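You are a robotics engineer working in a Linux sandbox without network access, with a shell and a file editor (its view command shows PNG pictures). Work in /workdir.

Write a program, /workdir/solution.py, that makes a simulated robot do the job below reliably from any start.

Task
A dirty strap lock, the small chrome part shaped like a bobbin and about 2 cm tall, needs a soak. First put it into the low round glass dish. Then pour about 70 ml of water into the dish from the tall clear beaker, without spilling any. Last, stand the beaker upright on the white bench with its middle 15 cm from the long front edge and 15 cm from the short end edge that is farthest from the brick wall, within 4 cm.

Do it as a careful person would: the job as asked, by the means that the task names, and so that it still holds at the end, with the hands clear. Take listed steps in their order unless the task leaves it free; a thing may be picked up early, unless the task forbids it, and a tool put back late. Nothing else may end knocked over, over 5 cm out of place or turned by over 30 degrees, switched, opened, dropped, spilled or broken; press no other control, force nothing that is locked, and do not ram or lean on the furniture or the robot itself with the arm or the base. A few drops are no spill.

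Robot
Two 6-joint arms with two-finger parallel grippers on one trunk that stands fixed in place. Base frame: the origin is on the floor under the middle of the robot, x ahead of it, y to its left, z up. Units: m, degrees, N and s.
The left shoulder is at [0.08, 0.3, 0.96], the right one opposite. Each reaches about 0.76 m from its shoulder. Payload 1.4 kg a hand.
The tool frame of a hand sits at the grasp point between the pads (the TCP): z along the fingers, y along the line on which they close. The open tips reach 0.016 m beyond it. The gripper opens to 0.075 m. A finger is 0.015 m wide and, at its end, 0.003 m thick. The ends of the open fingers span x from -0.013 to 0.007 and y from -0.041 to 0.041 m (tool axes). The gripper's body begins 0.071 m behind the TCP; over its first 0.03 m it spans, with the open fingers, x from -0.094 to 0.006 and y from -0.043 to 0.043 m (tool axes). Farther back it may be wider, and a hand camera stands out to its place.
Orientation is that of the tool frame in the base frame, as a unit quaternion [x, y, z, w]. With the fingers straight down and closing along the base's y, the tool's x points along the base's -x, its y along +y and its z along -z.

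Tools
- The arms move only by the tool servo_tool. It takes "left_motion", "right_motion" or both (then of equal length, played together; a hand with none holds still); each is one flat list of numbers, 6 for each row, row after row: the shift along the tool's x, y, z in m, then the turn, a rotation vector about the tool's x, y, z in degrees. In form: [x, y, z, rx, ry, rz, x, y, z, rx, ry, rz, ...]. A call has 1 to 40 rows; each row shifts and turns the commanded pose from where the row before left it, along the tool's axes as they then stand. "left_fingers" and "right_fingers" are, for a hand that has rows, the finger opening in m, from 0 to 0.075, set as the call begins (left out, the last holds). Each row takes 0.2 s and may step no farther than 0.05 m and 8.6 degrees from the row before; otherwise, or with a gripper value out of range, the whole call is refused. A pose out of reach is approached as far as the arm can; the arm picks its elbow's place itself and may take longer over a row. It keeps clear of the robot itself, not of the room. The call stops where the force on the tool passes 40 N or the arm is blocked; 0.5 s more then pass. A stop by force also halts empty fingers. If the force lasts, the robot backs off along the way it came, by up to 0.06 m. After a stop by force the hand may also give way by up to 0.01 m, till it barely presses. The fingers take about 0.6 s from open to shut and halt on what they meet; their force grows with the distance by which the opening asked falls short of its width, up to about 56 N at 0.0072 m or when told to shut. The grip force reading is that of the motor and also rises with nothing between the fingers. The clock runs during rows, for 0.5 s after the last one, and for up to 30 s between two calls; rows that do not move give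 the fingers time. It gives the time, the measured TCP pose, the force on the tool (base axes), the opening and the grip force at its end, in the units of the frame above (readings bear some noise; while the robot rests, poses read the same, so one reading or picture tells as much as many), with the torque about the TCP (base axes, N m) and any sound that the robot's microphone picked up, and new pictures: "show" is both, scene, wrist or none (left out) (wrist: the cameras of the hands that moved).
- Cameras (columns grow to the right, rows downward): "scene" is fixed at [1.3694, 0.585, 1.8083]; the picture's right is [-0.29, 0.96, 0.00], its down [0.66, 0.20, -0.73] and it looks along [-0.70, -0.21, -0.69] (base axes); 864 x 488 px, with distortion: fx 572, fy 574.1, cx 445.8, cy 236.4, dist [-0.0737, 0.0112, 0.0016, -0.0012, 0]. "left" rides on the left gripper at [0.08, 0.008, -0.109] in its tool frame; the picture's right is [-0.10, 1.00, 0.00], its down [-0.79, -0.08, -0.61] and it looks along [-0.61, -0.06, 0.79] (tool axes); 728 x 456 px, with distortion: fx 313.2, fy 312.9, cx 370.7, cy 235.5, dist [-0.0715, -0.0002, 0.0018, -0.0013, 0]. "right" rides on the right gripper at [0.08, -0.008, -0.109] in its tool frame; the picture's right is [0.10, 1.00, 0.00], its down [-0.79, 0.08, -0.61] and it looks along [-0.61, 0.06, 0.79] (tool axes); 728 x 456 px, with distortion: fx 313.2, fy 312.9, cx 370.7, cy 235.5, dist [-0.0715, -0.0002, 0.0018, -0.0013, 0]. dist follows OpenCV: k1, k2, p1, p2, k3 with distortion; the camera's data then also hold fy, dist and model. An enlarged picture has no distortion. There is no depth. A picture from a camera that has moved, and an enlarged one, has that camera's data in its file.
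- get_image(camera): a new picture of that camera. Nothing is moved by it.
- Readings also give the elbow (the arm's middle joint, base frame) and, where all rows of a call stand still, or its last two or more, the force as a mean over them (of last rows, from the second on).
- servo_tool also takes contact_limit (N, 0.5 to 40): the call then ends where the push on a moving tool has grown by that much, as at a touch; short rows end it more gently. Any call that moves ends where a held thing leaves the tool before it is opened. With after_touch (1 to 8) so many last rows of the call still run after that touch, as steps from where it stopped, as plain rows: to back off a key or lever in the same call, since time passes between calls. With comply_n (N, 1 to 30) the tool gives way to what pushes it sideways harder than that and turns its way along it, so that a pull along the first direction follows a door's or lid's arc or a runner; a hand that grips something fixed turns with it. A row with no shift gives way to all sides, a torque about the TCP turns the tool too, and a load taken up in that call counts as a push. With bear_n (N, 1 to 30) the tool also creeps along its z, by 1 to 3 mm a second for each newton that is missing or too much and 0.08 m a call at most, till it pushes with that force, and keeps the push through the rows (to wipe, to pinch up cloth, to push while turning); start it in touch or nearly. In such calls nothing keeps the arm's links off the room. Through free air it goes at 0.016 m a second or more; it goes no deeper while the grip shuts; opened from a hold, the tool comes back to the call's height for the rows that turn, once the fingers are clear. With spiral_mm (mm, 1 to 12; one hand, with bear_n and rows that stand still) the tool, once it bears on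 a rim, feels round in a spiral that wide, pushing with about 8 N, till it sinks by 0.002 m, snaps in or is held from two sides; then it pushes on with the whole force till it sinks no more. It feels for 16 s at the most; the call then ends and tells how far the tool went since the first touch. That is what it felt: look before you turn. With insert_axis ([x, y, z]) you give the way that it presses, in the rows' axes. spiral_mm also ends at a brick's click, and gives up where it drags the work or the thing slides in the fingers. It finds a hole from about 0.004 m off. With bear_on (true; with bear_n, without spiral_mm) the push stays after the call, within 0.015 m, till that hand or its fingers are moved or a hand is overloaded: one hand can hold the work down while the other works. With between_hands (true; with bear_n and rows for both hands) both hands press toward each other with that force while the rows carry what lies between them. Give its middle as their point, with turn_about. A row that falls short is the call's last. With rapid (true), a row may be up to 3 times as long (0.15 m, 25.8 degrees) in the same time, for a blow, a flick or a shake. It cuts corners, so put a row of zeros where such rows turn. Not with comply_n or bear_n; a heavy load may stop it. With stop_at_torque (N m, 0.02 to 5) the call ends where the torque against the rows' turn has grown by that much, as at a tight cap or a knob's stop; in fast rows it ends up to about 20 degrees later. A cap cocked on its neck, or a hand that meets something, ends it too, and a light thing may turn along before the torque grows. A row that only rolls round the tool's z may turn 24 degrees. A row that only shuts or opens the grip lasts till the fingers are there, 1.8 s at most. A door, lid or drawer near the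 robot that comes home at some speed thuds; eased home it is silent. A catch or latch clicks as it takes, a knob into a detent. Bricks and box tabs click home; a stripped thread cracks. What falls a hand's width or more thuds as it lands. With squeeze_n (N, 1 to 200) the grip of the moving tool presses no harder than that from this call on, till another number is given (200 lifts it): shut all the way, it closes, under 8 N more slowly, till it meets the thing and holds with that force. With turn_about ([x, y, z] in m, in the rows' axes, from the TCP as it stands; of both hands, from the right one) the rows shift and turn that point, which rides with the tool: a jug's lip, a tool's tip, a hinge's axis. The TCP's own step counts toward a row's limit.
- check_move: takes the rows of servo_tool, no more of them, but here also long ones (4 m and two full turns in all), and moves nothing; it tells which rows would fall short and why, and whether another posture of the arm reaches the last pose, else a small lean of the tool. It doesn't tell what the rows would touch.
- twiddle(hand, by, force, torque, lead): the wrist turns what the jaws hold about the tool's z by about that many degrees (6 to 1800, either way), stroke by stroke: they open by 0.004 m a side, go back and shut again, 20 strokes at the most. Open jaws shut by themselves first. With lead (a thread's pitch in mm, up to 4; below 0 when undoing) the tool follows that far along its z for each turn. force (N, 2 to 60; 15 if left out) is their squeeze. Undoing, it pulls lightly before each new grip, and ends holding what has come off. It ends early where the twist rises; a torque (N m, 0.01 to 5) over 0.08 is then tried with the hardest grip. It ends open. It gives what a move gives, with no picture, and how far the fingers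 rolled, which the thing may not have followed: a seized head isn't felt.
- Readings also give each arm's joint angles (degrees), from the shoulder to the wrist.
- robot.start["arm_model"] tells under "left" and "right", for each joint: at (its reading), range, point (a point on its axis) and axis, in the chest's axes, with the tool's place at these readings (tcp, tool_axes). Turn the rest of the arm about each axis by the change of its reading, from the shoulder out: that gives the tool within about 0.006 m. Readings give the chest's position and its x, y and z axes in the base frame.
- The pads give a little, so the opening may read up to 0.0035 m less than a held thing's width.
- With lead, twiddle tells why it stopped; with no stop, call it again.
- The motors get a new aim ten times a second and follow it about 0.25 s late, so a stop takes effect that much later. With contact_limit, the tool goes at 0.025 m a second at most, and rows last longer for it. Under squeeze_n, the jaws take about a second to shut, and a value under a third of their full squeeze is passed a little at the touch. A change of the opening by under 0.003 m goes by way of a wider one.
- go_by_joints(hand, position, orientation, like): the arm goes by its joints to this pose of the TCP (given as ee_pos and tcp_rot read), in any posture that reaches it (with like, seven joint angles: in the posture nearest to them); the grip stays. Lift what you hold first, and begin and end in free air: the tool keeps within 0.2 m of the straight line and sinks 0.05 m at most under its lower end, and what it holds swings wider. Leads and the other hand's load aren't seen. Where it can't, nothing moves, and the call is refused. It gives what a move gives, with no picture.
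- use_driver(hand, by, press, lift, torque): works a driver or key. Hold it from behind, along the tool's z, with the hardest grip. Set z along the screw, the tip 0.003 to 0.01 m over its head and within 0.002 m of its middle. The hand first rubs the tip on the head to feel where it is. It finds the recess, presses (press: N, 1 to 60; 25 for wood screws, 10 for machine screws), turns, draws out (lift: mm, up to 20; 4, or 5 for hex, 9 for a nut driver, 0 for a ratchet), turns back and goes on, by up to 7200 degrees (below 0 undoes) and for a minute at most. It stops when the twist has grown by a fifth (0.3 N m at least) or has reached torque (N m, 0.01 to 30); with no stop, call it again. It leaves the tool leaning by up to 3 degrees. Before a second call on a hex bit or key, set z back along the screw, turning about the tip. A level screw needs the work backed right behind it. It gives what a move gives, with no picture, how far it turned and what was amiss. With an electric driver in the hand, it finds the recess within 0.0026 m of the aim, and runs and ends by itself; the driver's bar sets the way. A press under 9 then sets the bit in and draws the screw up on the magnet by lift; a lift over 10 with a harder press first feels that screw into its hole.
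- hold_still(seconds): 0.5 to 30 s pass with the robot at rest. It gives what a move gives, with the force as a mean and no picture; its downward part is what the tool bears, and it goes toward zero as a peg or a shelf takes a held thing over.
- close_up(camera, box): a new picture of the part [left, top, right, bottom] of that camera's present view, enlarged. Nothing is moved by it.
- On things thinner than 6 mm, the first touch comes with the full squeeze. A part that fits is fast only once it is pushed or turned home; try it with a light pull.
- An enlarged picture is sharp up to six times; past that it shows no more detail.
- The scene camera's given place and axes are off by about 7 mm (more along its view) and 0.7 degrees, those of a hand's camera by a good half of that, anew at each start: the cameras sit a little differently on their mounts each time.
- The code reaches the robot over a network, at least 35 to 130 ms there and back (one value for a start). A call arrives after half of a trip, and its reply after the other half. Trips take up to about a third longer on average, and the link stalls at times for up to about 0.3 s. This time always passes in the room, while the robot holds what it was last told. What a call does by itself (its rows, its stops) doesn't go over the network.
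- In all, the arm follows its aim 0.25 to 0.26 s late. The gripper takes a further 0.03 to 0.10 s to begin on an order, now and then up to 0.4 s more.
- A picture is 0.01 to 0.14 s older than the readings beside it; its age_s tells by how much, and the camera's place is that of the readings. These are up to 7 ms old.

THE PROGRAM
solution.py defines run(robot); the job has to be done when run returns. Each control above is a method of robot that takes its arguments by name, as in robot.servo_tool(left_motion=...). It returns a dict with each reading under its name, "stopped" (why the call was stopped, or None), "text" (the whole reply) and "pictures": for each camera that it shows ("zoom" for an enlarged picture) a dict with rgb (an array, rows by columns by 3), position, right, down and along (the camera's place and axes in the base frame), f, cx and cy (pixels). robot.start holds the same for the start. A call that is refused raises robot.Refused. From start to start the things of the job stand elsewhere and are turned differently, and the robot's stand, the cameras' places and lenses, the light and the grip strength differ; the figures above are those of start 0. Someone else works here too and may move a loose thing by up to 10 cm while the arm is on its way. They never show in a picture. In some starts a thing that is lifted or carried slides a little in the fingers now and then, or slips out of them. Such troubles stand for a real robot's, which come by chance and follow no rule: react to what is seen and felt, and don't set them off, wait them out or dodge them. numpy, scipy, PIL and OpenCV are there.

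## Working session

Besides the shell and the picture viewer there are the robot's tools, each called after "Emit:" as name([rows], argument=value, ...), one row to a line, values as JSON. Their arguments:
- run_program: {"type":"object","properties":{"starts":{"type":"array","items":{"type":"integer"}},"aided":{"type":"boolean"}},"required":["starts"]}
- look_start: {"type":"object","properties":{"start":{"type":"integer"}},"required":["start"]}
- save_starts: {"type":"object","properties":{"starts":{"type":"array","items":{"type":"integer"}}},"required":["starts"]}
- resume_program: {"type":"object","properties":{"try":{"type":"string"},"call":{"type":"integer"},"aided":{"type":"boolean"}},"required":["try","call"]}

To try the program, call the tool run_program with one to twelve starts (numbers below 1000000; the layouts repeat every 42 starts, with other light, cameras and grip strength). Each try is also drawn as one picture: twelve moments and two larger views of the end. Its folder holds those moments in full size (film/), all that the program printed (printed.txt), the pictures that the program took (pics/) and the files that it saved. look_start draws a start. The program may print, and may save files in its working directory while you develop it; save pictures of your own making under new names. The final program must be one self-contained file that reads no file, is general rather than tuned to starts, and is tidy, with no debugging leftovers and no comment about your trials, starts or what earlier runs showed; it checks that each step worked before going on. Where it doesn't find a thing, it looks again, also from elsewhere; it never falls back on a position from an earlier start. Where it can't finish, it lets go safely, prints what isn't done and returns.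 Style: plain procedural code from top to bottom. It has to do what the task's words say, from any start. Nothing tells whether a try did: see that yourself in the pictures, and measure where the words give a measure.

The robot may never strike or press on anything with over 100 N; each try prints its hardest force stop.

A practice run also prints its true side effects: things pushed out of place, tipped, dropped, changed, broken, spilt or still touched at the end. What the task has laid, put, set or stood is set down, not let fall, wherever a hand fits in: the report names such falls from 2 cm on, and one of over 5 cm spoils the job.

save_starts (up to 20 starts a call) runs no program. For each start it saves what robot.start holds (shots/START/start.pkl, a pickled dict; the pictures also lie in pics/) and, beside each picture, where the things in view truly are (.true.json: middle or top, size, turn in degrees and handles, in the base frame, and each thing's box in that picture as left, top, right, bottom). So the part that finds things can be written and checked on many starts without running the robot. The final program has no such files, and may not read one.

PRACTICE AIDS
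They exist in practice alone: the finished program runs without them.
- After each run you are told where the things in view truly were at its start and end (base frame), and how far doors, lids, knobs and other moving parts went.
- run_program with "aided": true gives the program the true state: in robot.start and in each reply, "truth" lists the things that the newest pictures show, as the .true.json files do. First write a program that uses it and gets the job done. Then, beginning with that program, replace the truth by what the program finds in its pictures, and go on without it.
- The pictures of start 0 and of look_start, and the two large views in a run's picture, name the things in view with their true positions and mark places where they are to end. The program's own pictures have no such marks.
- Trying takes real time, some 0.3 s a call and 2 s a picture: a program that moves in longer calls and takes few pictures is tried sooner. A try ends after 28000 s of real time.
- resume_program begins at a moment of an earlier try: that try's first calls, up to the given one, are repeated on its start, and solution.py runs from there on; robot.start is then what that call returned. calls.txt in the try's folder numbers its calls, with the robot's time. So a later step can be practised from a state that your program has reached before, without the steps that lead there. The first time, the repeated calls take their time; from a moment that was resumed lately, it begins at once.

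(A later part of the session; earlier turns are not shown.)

View /workdir/dev/sheet0.jpg

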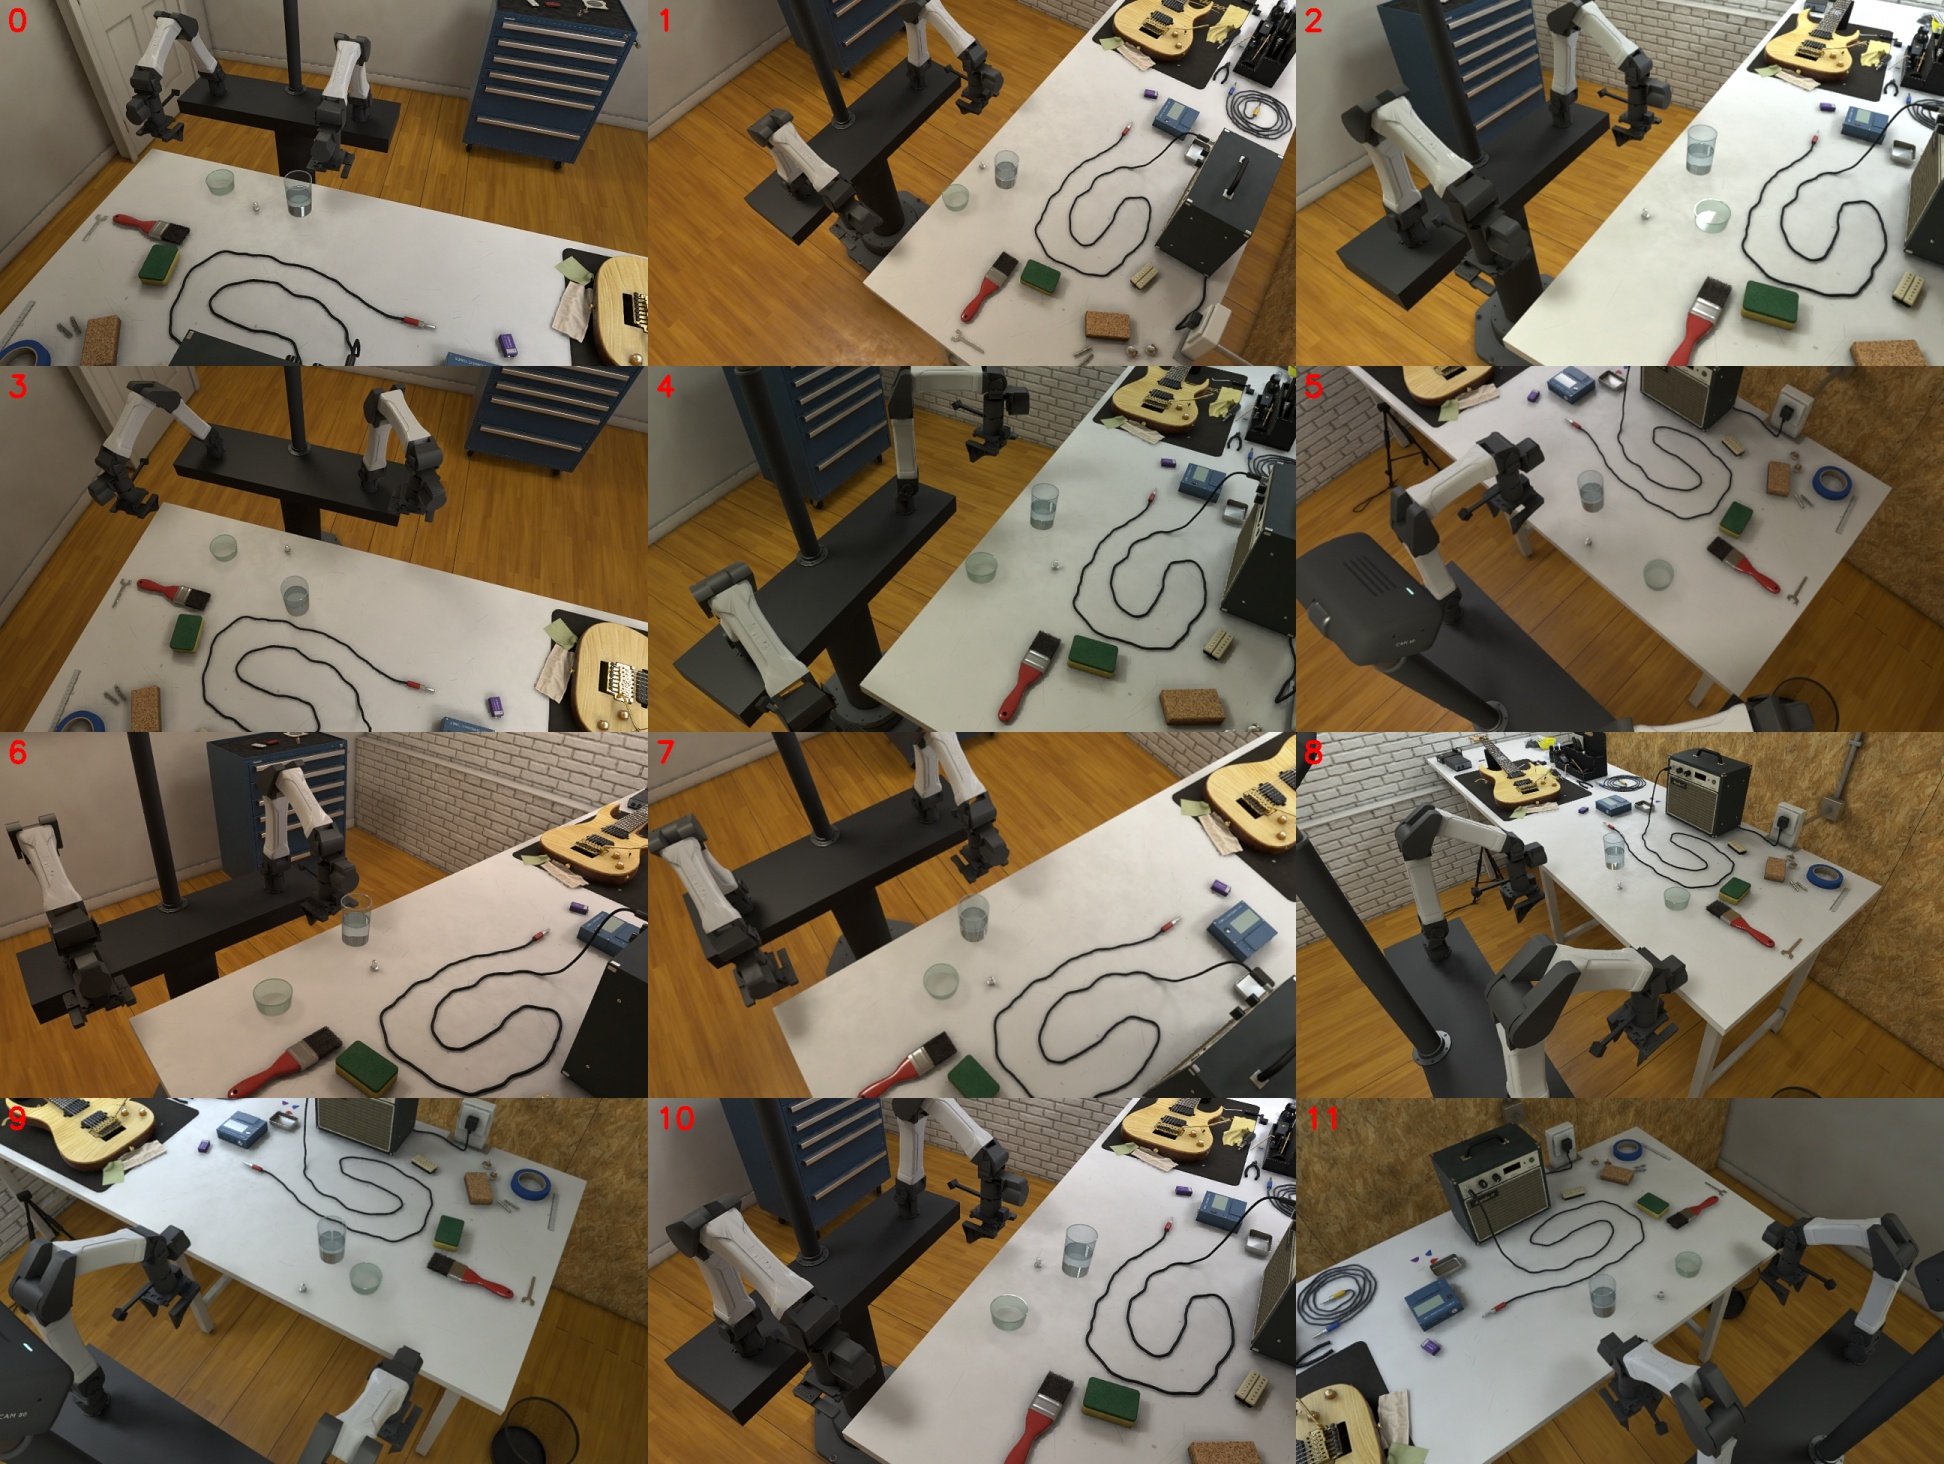

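View /workdir/dev/sheet1.jpg

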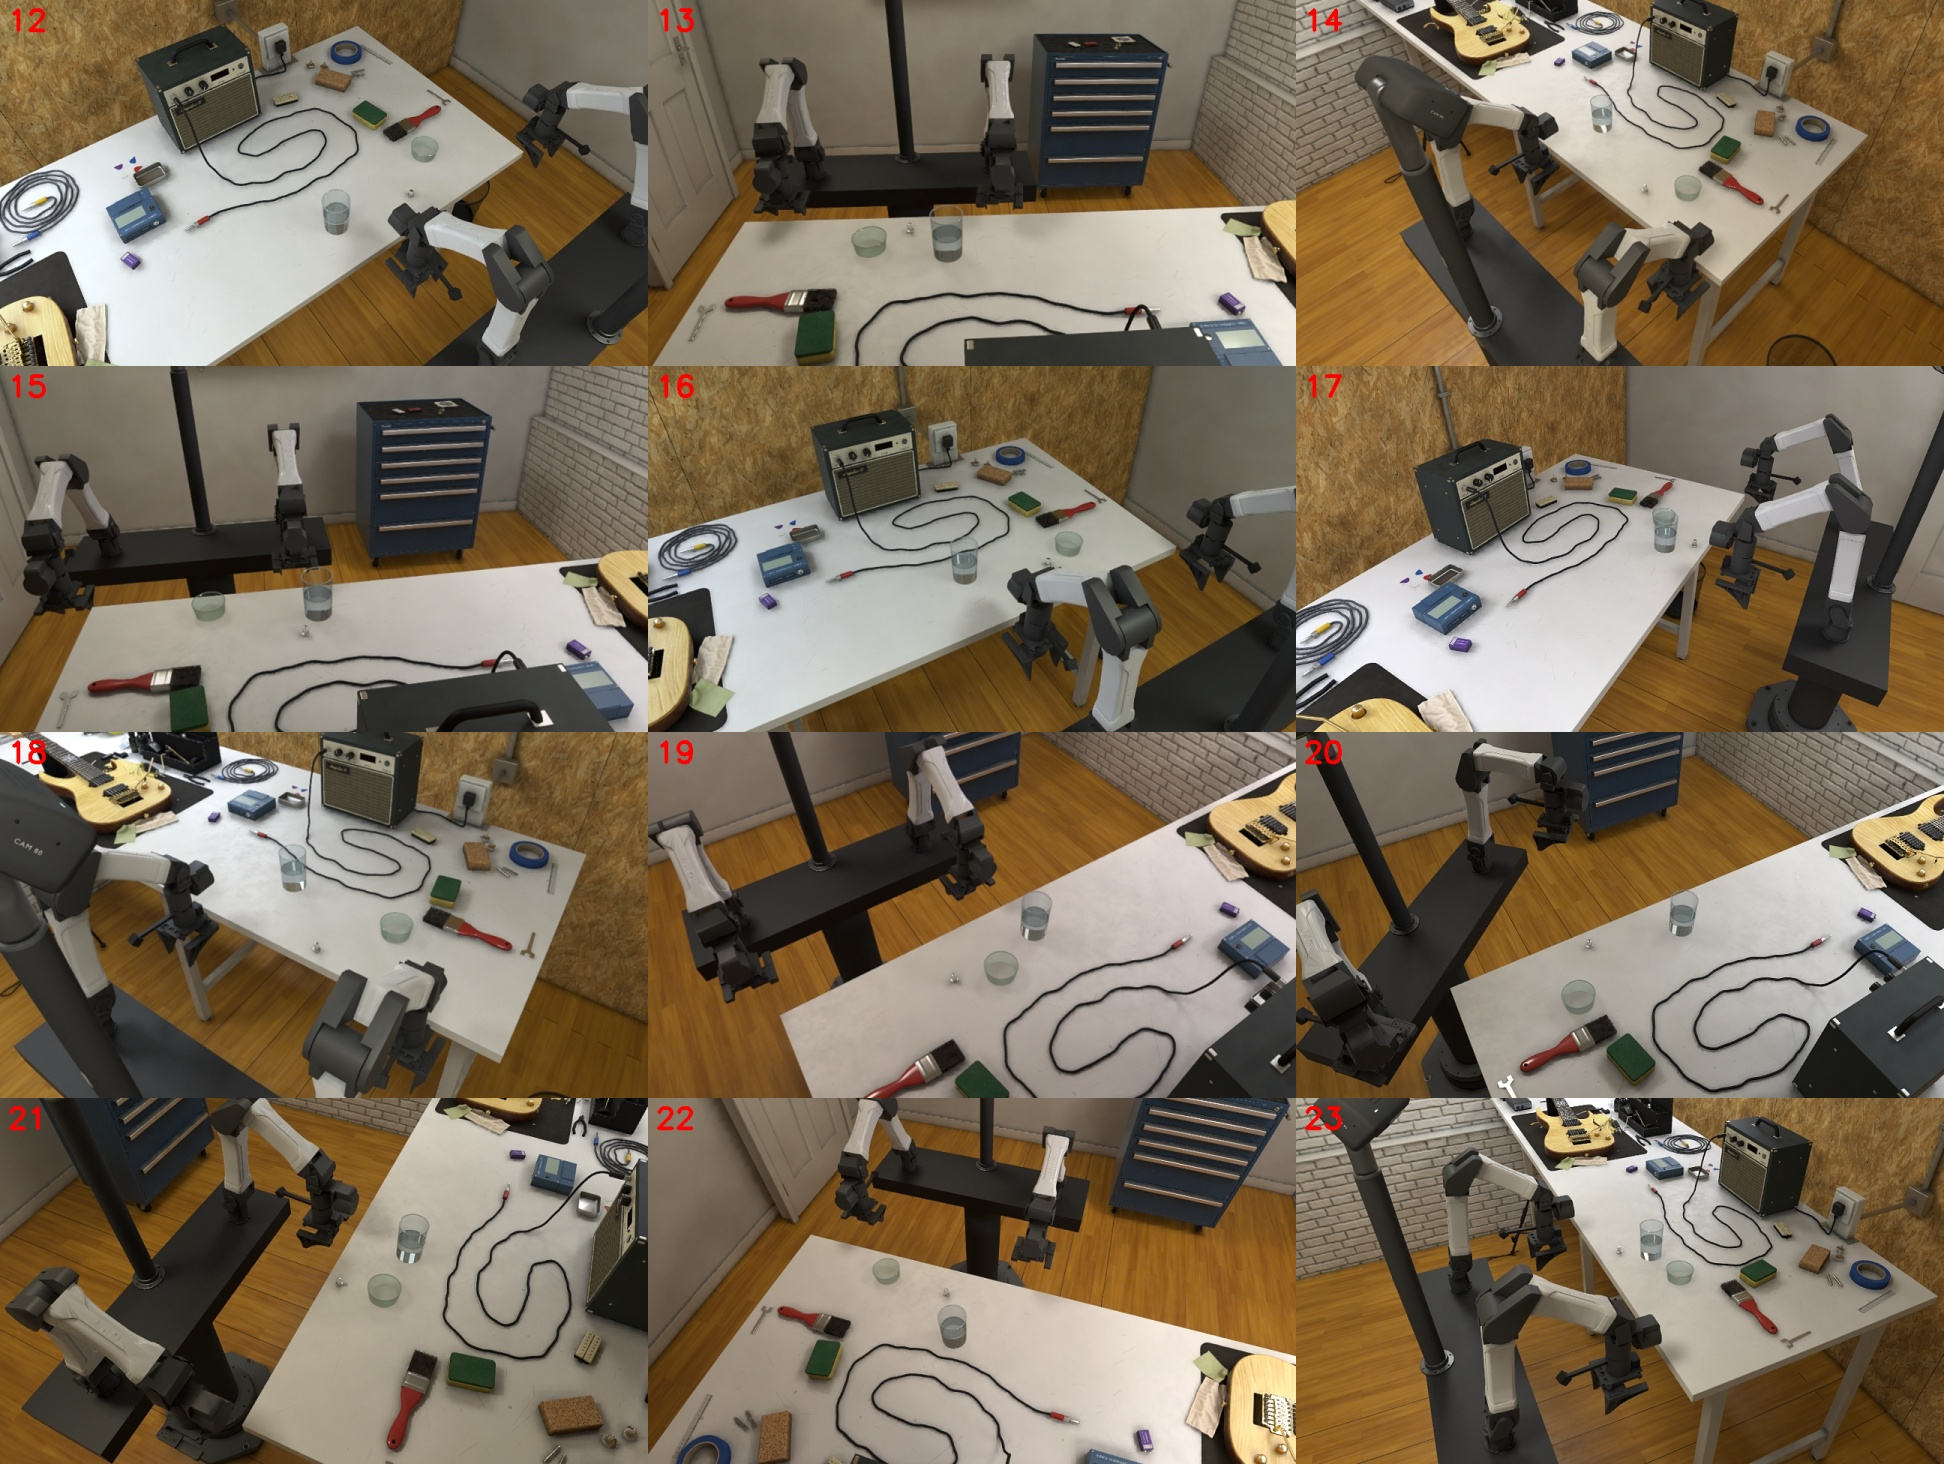

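View /workdir/dev/sheet2.jpg

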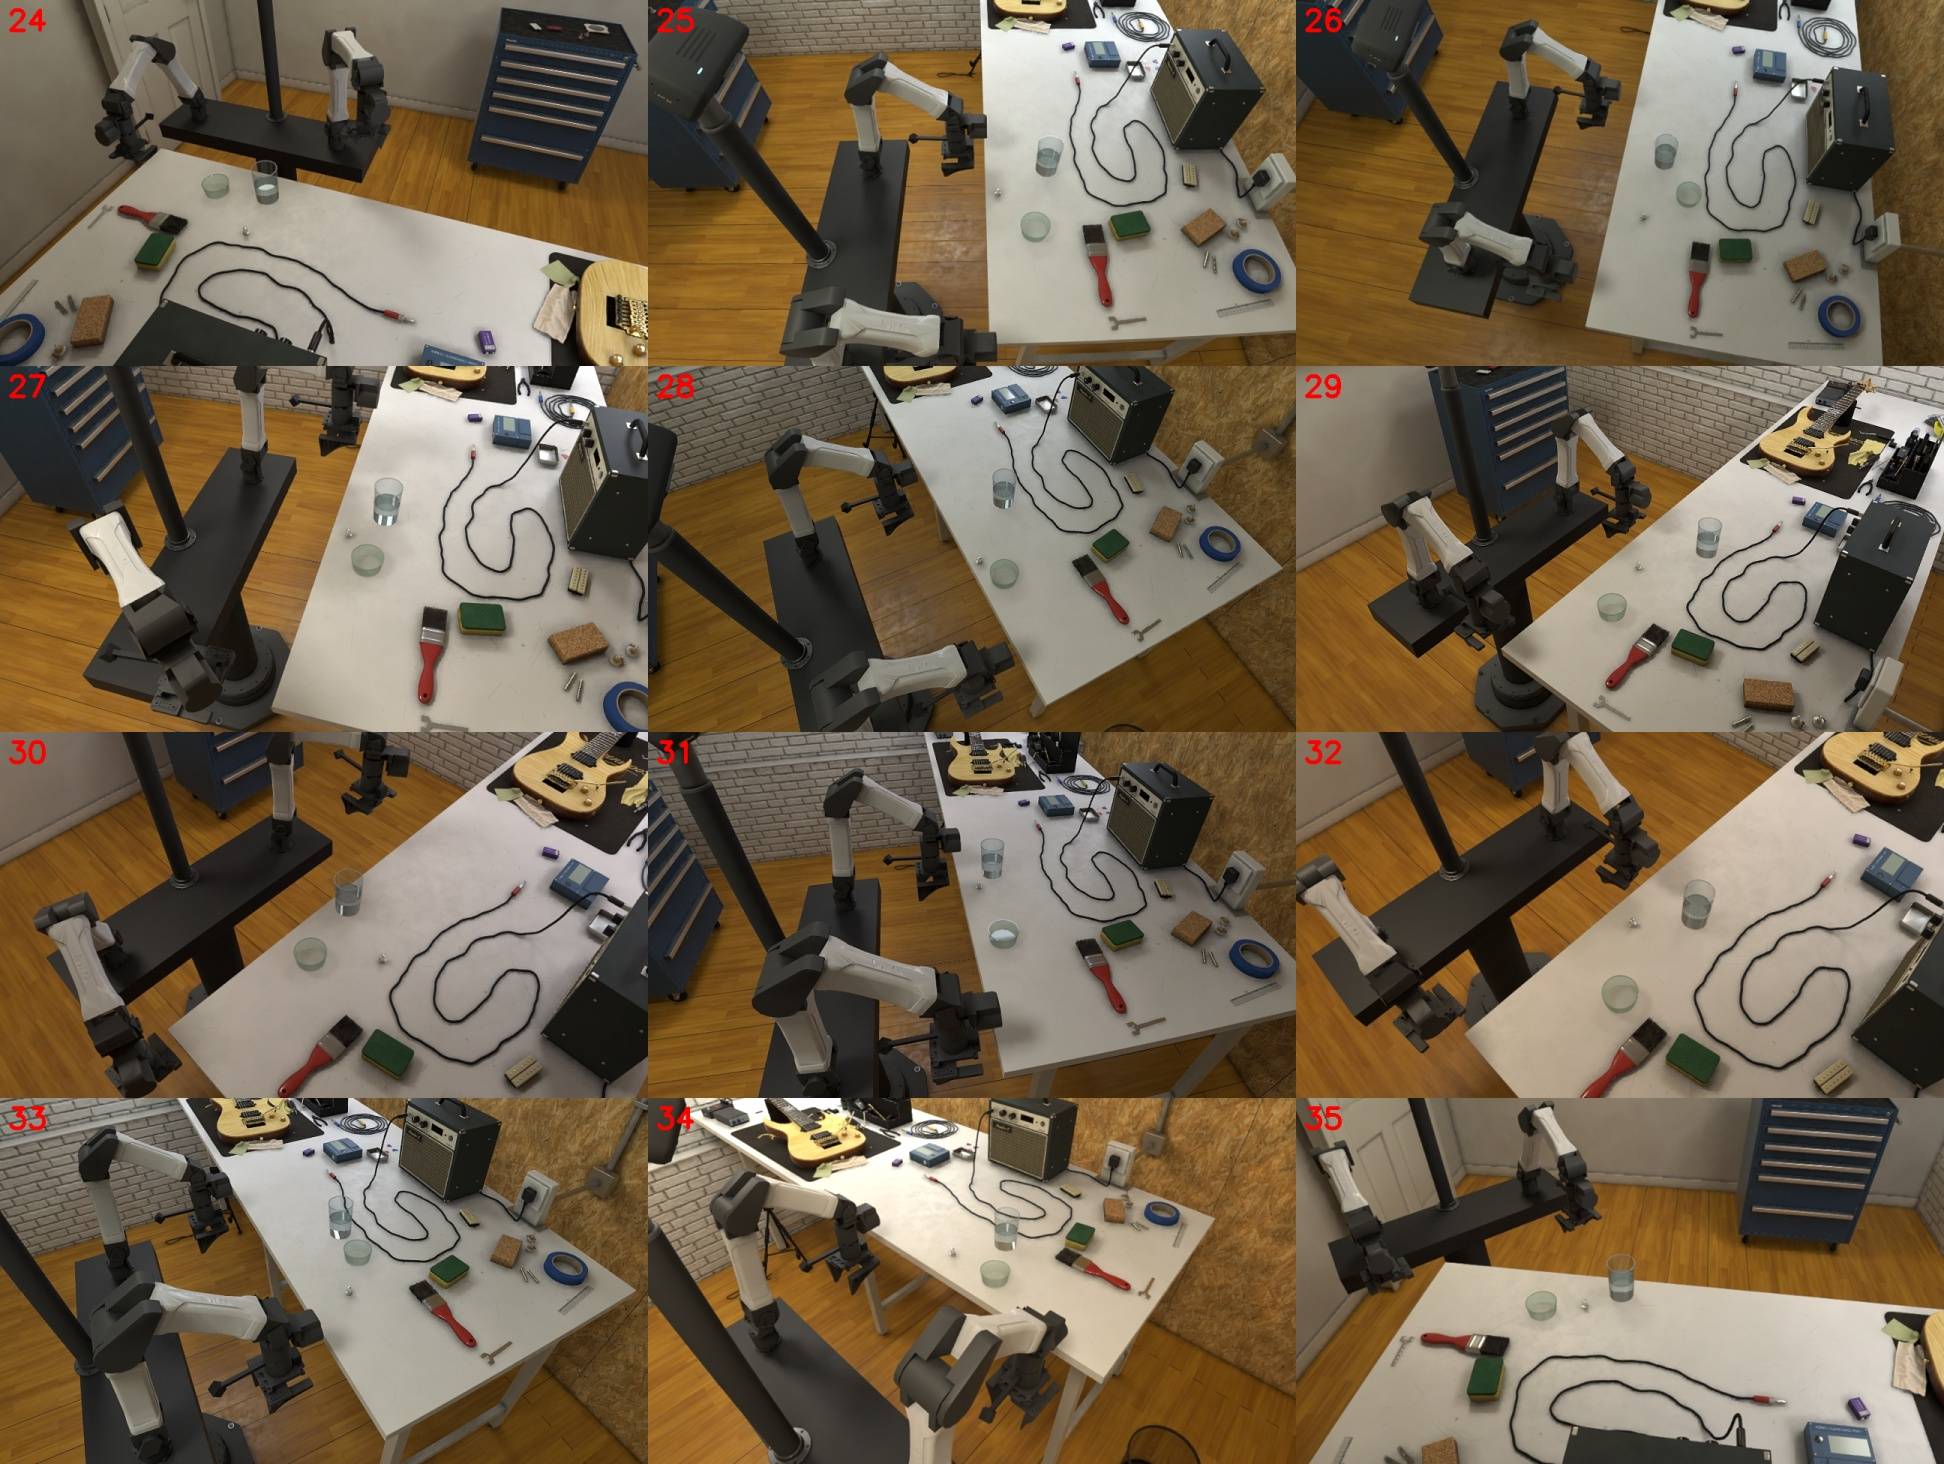

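```bash
cd /workdir && cat > solution.py <<'E'
import numpy as np, pickle, os, time
from scipy.spatial.transform import Rotation as Rot
def run(robot):
    print(os.getcwd(), os.listdir('.'), os.path.exists('/workdir/dev'))
    s=robot.start
    print(s.keys()); print(s.get('truth'))
    T={t['name']:t for t in (s['truth'] if isinstance(s['truth'],list) else s['truth']['things'])}
    c=s['pictures']['scene']
    def px(p):
        d=np.array(p)-c['position']; z=d@c['along']
        return c['cx']+c['f']*(d@c['right'])/z, c['cy']+c['f']*(d@c['down'])/z
    for p in [T[n]['centre'] for n in ('chrome strap lock','glass cleaning dish','beaker of water')]+[np.array(s['left_ee_pos'])+[0,0,0.08]]:
        u,v=px(p)
        w=72 if p[0]>0.4 else 110
        r=robot.close_up(camera='scene',box=[int(u-w),int(v-w*0.56),int(u+w),int(v+w*0.56)])
        z=r['pictures']['zoom']
        print({k:(v if k!='rgb' else v.shape) for k,v in z.items()}, r.keys())
    print(r['text'])
    def show(r,n):
        print(n,r['t'],r['left_ee_pos'],r['left_tcp_rot'],r['left_force'],r['left_joint angles'],r['stopped'])
    r=robot.servo_tool(left_motion=[0,0,-0.03,0,0,0]*8); show(r,'up .24'); print(r['text'])
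    r=robot.servo_tool(left_motion=[0,0,0,0,0,0]*2); show(r,'zero')
    r=robot.servo_tool(left_motion=[0,0,0,0,0,0]*2); show(r,'zero')
    for i in range(8):
        r=robot.servo_tool(left_motion=[0,0.001,0,0,0,0]); show(r,'y+1')
    for i in range(8):
        r=robot.servo_tool(left_motion=[0,-0.001,0,0,0,0]); show(r,'y-1')
    r=robot.servo_tool(left_motion=[-0.02,-0.02,0,0,0,0]*8); show(r,'fw')
    r=robot.servo_tool(left_motion=[0,0,0,0,-5,0]*4,show='both'); show(r,'pitch')
    print(r.get('truth'))
    r=robot.check_move(left_motion=[0,0,0.5,0,0,0]); print(r)
    t=time.process_time(); a=np.random.rand(1000,1000); b=a@a; print(time.process_time()-t)
E
```

```text
(no output)
```

Emit:
run_program(starts=[1], aided=true)

```text
start 1: the program ran to its end; ended at 20 s after 26 calls; force stops 0; side effects: none; picture: runs/005_start1/film.png
truly, at the start (base frame, m): chrome strap lock middle [0.524, 0.079, 0.952], turned 35.0 degrees; glass cleaning dish middle [0.534, -0.067, 0.958], turned -114.0 degrees; beaker of water middle [0.613, 0.08, 0.995], turned -156.0 degrees; bench front strip top [0.615, 0.18, 0.94], turned 0.0 degrees
truly, at the end (base frame, m): chrome strap lock middle [0.524, 0.079, 0.952], turned 35.0 degrees; glass cleaning dish middle [0.534, -0.067, 0.958], turned -114.0 degrees; beaker of water middle [0.613, 0.08, 0.995], turned -156.0 degrees; bench front strip top [0.615, 0.18, 0.94], turned 0.0 degrees
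5] [-1.5, 4.8, 0.0, 88.2, 87.5, 90.4, -1.4] None
y-1 11.6 [0.3035, 0.3088, 1.0299] [-0.001, 1.0, 0.003, -0.005] [-1.2, -1.3, -3.0] [-1.5, 4.8, 0.0, 88.2, 87.5, 90.4, -1.4] None
y-1 12.4 [0.3035, 0.3085, 1.0299] [-0.001, 1.0, 0.003, -0.005] [-0.2, -0.4, -1.4] [-1.5, 4.8, 0.0, 88.3, 87.5, 90.3, -1.4] None
y-1 13.3 [0.3035, 0.3078, 1.0301] [0.001, 1.0, 0.003, -0.005] [-1.0, 0.3, -0.3] [-1.4, 4.8, 0.0, 88.2, 87.5, 90.3, -1.4] None
y-1 14.1 [0.3035, 0.3073, 1.0301] [0.0, 1.0, 0.003, -0.005] [-1.4, 0.7, -2.1] [-1.3, 4.8, 0.0, 88.2, 87.5, 90.3, -1.3] None
y-1 14.9 [0.3035, 0.3062, 1.0302] [0.001, 1.0, 0.003, -0.005] [-1.9, 1.7, -1.5] [-1.0, 4.8, 0.0, 88.2, 87.5, 90.3, -1.1] None
y-1 15.7 [0.3036, 0.3051, 1.0301] [0.001, 1.0, 0.003, -0.005] [-1.1, 1.5, 0.0] [-0.8, 4.8, 0.0, 88.2, 87.5, 90.3, -0.9] None
y-1 16.6 [0.3038, 0.3039, 1.0301] [0.0, 1.0, 0.003, -0.005] [-1.5, 1.4, -2.0] [-0.6, 4.8, 0.0, 88.2, 87.5, 90.3, -0.7] None
y-1 17.4 [0.3038, 0.303, 1.0301] [0.0, 1.0, 0.003, -0.005] [-1.6, 0.9, -0.5] [-0.4, 4.8, 0.0, 88.2, 87.5, 90.3, -0.4] None
fw 18.4 [0.3345, 0.2698, 1.0281] [0.001, 1.0, 0.004, -0.003] [-3.7, 1.5, -1.5] [5.6, 11.9, 0.0, 80.5, 88.0, 90.3, 5.5] None
pitch 19.8 [0.3384, 0.269, 1.0268] [0.0, 0.986, 0.0, 0.169] [5.6, -0.1, 4.6] [6.7, -5.7, 0.0, 99.1, 67.3, 92.2, 6.3] None
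[{'name': 'chrome strap lock', 'centre': [0.524, 0.079, 0.952], 'size': [0.018, 0.018, 0.024], 'yaw': 35.0, 'tilt': 0, 'foot_top_z': [0.94, 0.964]}, {'name': 'glass cleaning dish', 'centre': [0.534, -0.067, 0.958], 'size': [0.08, 0.078, 0.035], 'yaw': -114.0, 'tilt': 0, 'foot_top_z': [0.94, 0.975]}, {'name': 'beaker of water', 'centre': [0.613, 0.08, 0.995], 'size': [0.072, 0.07, 0.11], 'yaw': -156.0, 'tilt': 0, 'foot_top_z': [0.94, 1.05]}, {'name': 'bench front strip', 'top': [0.615, 0.18, 0.94], 'size': [0.23, 1.1], 'yaw': 0.0}]
{'stopped': None, 'text': 'every row is in reach', 'every row is in reach': '', 'truth': [{'name': 'chrome strap lock', 'centre': [0.524, 0.079, 0.952], 'size': [0.018, 0.018, 0.024], 'yaw': 35.0, 'tilt': 0, 'foot_top_z': [0.94, 0.964]}, {'name': 'glass cleaning dish', 'centre': [0.534, -0.067, 0.958], 'size': [0.08, 0.078, 0.035], 'yaw': -114.0, 'tilt': 0, 'foot_top_z': [0.94, 0.975]}, {'name': 'beaker of water', 'centre': [0.613, 0.08, 0.995], 'size': [0.072, 0.07, 0.11], 'yaw': -156.0, 'tilt': 0, 'foot_top_z': [0.94, 1.05]}, {'name': 'bench front strip', 'top': [0.615, 0.18, 0.94], 'size': [0.23, 1.1], 'yaw': 0.0}], 'pictures': {}}
0.046220559999999966
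```

```bash
cd /workdir && ls -R runs/005_start1 | head -50; cut -c1-400 runs/005_start1/printed.txt | head -45; head -8 runs/005_start1/calls.txt | cut -c1-200
```

```text
runs/005_start1:
calls.txt
film
film.png
pics
printed.txt
solution.py

runs/005_start1/film:
00_0s.png
01_0s.png
02_5s.png
03_5s.png
04_11s.png
05_11s.png
06_17s.png
07_17s.png
08_20s.png
09_20s.png
10_20s.png
11_20s.png

runs/005_start1/pics:
000_left.json
000_left.png
000_right.json
000_right.png
000_scene.json
000_scene.png
001_zoom.json
001_zoom.png
002_zoom.json
002_zoom.png
003_zoom.json
003_zoom.png
004_zoom.json
004_zoom.png
028_left.json
028_left.png
028_scene.json
028_scene.png
/workdir/runs/005_start1 ['.link', 'solution.py', 'printed.txt', 'pics'] True
dict_keys(['stopped', 'text', 't', 'left_ee_pos', 'left_tcp_rot', 'left_force', 'left_ft_torque', 'left_finger_gap', 'left_gripper_force', 'left_joint angles', 'left_elbow', 'right_ee_pos', 'right_tcp_rot', 'right_force', 'right_ft_torque', 'right_finger_gap', 'right_gripper_force', 'right_joint angles', 'right_elbow', 'chest position', 'chest axes', 'truth', 'pictures', 'arm_model'])
[{'name': 'chrome strap lock', 'centre': [0.524, 0.079, 0.952], 'size': [0.018, 0.018, 0.024], 'yaw': 35.0, 'tilt': 0, 'foot_top_z': [0.94, 0.964]}, {'name': 'glass cleaning dish', 'centre': [0.534, -0.067, 0.958], 'size': [0.08, 0.078, 0.035], 'yaw': -114.0, 'tilt': 0, 'foot_top_z': [0.94, 0.975]}, {'name': 'beaker of water', 'centre': [0.613, 0.08, 0.995], 'size': [0.072, 0.07, 0.11], 'yaw': -15
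{'position': array([ 1.0348, -0.5895,  2.1596]), 'right': array([0.8119, 0.5838, 0.    ]), 'down': array([ 0.4843, -0.6735, -0.5584]), 'along': array([-0.326 ,  0.4534, -0.8296]), 'f': 3740.9, 'cx': 496.6, 'cy': 305.4, 'age_s': 0.06, 'rgb': (486, 864, 3)} dict_keys(['stopped', 'text', '5.99 times; it has an f, cx and cy of its own', 'truth', 'pictures'])
{'position': array([ 1.0348, -0.5895,  2.1596]), 'right': array([0.8119, 0.5838, 0.    ]), 'down': array([ 0.4843, -0.6735, -0.5584]), 'along': array([-0.326 ,  0.4534, -0.8296]), 'f': 3740.9, 'cx': 707.0, 'cy': 42.3, 'age_s': 0.057, 'rgb': (486, 864, 3)} dict_keys(['stopped', 'text', '5.99 times; it has an f, cx and cy of its own', 'truth', 'pictures'])
{'position': array([ 1.0348, -0.5895,  2.1596]), 'right': array([0.8119, 0.5838, 0.    ]), 'down': array([ 0.4843, -0.6735, -0.5584]), 'along': array([-0.326 ,  0.4534, -0.8296]), 'f': 3740.9, 'cx': 304.4, 'cy': 260.8, 'age_s': 0.064, 'rgb': (486, 864, 3)} dict_keys(['stopped', 'text', '5.99 times; it has an f, cx and cy of its own', 'truth', 'pictures'])
{'position': array([ 1.0348, -0.5895,  2.1596]), 'right': array([0.8119, 0.5838, 0.    ]), 'down': array([ 0.4843, -0.6735, -0.5584]), 'along': array([-0.326 ,  0.4534, -0.8296]), 'f': 2432.0, 'cx': 545.0, 'cy': 684.7, 'age_s': 0.06, 'rgb': (486, 864, 3)} dict_keys(['stopped', 'text', '3.89 times; it has an f, cx and cy of its own', 'truth', 'pictures'])
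3.89 times; it has an f, cx and cy of its own
up .24 2.1 [0.3031, 0.3027, 1.0296] [0.0, 1.0, 0.003, -0.006] [-3.4, 0.2, -3.8] [-0.3, 4.8, 0.0, 88.4, 87.5, 90.3, -0.3] None
t: 2.1
left_ee_pos: [0.3031, 0.3027, 1.0296]
left_tcp_rot: [0.0, 1.0, 0.003, -0.006]
left_force: [-3.4, 0.2, -3.8]
left_ft_torque: [-0.02, -0.05, -0.06]
left_finger_gap: 0.0749
left_gripper_force: 0.2
left_joint angles: [-0.3, 4.8, 0.0, 88.4, 87.5, 90.3, -0.3]
left_elbow: [0.1038, 0.3014, 1.2235]
left hand out of reach, approached as far as the arm can: row 5 (row 5: joint 4 at its end (1 is at the shoulder); short by 0.012 m and 0.0 degrees)
right_ee_pos: [0.3062, -0.2998, 0.8845]
right_tcp_rot: [-0.002, 1.0, 0.004, 0.002]
right_force: [-1.1, 0.0, 0.8]
right_ft_torque: [0.02, 0.02, 0.0]
right_finger_gap: 0.075
right_gripper_force: 0.1
right_joint angles: [-0.2, 7.9, 0.0, 118.4, 53.5, 89.5, -0.4]
right_elbow: [0.1166, -0.3014, 1.2233]
left joints allow a turn about the tool's z of: [110.0, -110.0]
chest position: [0.0001, -0.0001, 0.9601]
chest axes: [[1.0, 0.0, 0.0], [0.0, 1.0, 0.0], [0.0, 0.0, 1.0]]
zero 3.2 [0.3032, 0.3028, 1.0297] [0.0, 1.0, 0.003, -0.006] [-2.0, -0.1, -2.3] [-0.4, 4.8, 0.0, 88.4, 87.5, 90.3, -0.3] None
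zero 4.2 [0.3033, 0.3028, 1.0297] [0.0, 1.0, 0.003, -0.006] [-2.8, 0.2, -1.1] [-0.4, 4.8, 0.0, 88.4, 87.5, 90.3, -0.3] None
y+1 5.0 [0.3035, 0.303, 1.03] [0.0, 1.0, 0.003, -0.005] [-2.3, -0.2, -3.3] [-0.4, 4.8, 0.0, 88.3, 87.5, 90.3, -0.3] None
y+1 5.8 [0.3034, 0.3037, 1.03] [-0.002, 1.0, 0.003, -0.005] [-2.0, -0.8, -1.4] [-0.6, 4.8, 0.0, 88.3, 87.5, 90.3, -0.4] None
y+1 6.7 [0.3035, 0.3046, 1.03] [-0.002, 1.0, 0.003, -0.005] [-2.2, -0.8, -1.2] [-0.8, 4.8, 0.0, 88.3, 87.5, 90.3, -0.6] None
y+1 7.5 [0.3034, 0.3049, 1.03] [-0.001, 1.0, 0.003, -0.005] [0.2, 0.1, -0.5] [-0.8, 4.8, 0.0, 88.3, 87.5, 90.3, -0.7] None
y+1 8.3 [0.3033, 0.3058, 1.03] [-0.002, 1.0, 0.003, -0.005] [-1.9, -0.5, -2.4] [-1.0, 4.8, 0.0, 88.3, 87.5, 90.3, -0.8] None
y+1 9.1 [0.3033, 0.3065, 1.03] [-0.001, 1.0, 0.003, -0.005] [-1.3, -0.6, -1.4] [-1.1, 4.8, 0.0, 88.2, 87.5, 90.3, -1.0] None
y+1 10.0 [0.3034, 0.308, 1.0299] [-0.001, 1.0, 0.003, -0.005] [-2.2, -2.1, -0.2] [-1.4, 4.8, 0.0, 88.2, 87.5, 90.3, -1.3] None
y+1 10.8 [0.3035, 0.3089, 1.0299] [-0.001, 1.0, 0.003, -0.005] [-2.0, -1.3, -1.5] [-1.5, 4.8, 0.0, 88.2, 87.5, 90.4, -1.4] None
y-1 11.6 [0.3035, 0.3088, 1.0299] [-0.001, 1.0, 0.003, -0.005] [-1.2, -1.3, -3.0] [-1.5, 4.8, 0.0, 88.2, 87.5, 90.4, -1.4] None
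y-1 12.4 [0.3035, 0.3085, 1.0299] [-0.001, 1.0, 0.003, -0.005] [-0.2, -0.4, -1.4] [-1.5, 4.8, 0.0, 88.3, 87.5, 90.3, -1.4] None
y-1 13.3 [0.3035, 0.3078, 1.0301] [0.001, 1.0, 0.003, -0.005] [-1.0, 0.3, -0.3] [-1.4, 4.8, 0.0, 88.2, 87.5, 90.3, -1.4] None
y-1 14.1 [0.3035, 0.3073, 1.0301] [0.0, 1.0, 0.003, -0.005] [-1.4, 0.7, -2.1] [-1.3, 4.8, 0.0, 88.2, 87.5, 90.3, -1.3] None
y-1 14.9 [0.3035, 0.3062, 1.0302] [0.001, 1.0, 0.003, -0.005] [-1.9, 1.7, -1.5] [-1.0, 4.8, 0.0, 88.2, 87.5, 90.3, -1.1] None
1 0.1 s close_up
2 0.2 s close_up
3 0.4 s close_up
4 0.5 s close_up
5 2.1 s servo_tool
6 3.2 s servo_tool
7 4.2 s servo_tool
8 5.0 s servo_tool
```

```bash
cd /workdir && cat > dev/mont.py <<'E'
import sys,cv2,numpy as np
# mont.py out cols width files...
out,cols,w=sys.argv[1],int(sys.argv[2]),int(sys.argv[3])
ims=[]
for f in sys.argv[4:]:
    im=cv2.imread(f); h=int(im.shape[0]*w/im.shape[1])
    im=cv2.resize(im,(w,h),interpolation=cv2.INTER_AREA if w<im.shape[1] else cv2.INTER_CUBIC)
    cv2.putText(im,'/'.join(f.replace('/pics','').split('/')[-2:])[:-4],(4,14),0,0.45,(0,0,255),1)
    ims.append(im)
H=max(i.shape[0] for i in ims)
ims=[np.pad(i,((0,H-i.shape[0]),(0,0),(0,0))) for i in ims]
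while len(ims)%cols: ims.append(ims[0]*0)
cv2.imwrite(out,np.vstack([np.hstack(ims[i:i+cols]) for i in range(0,len(ims),cols)]),[cv2.IMWRITE_JPEG_QUALITY,92])
E
python3 dev/mont.py dev/m.jpg 2 864 runs/005_start1/pics/00[1-4]_zoom.png
```

```text
(no output)
```

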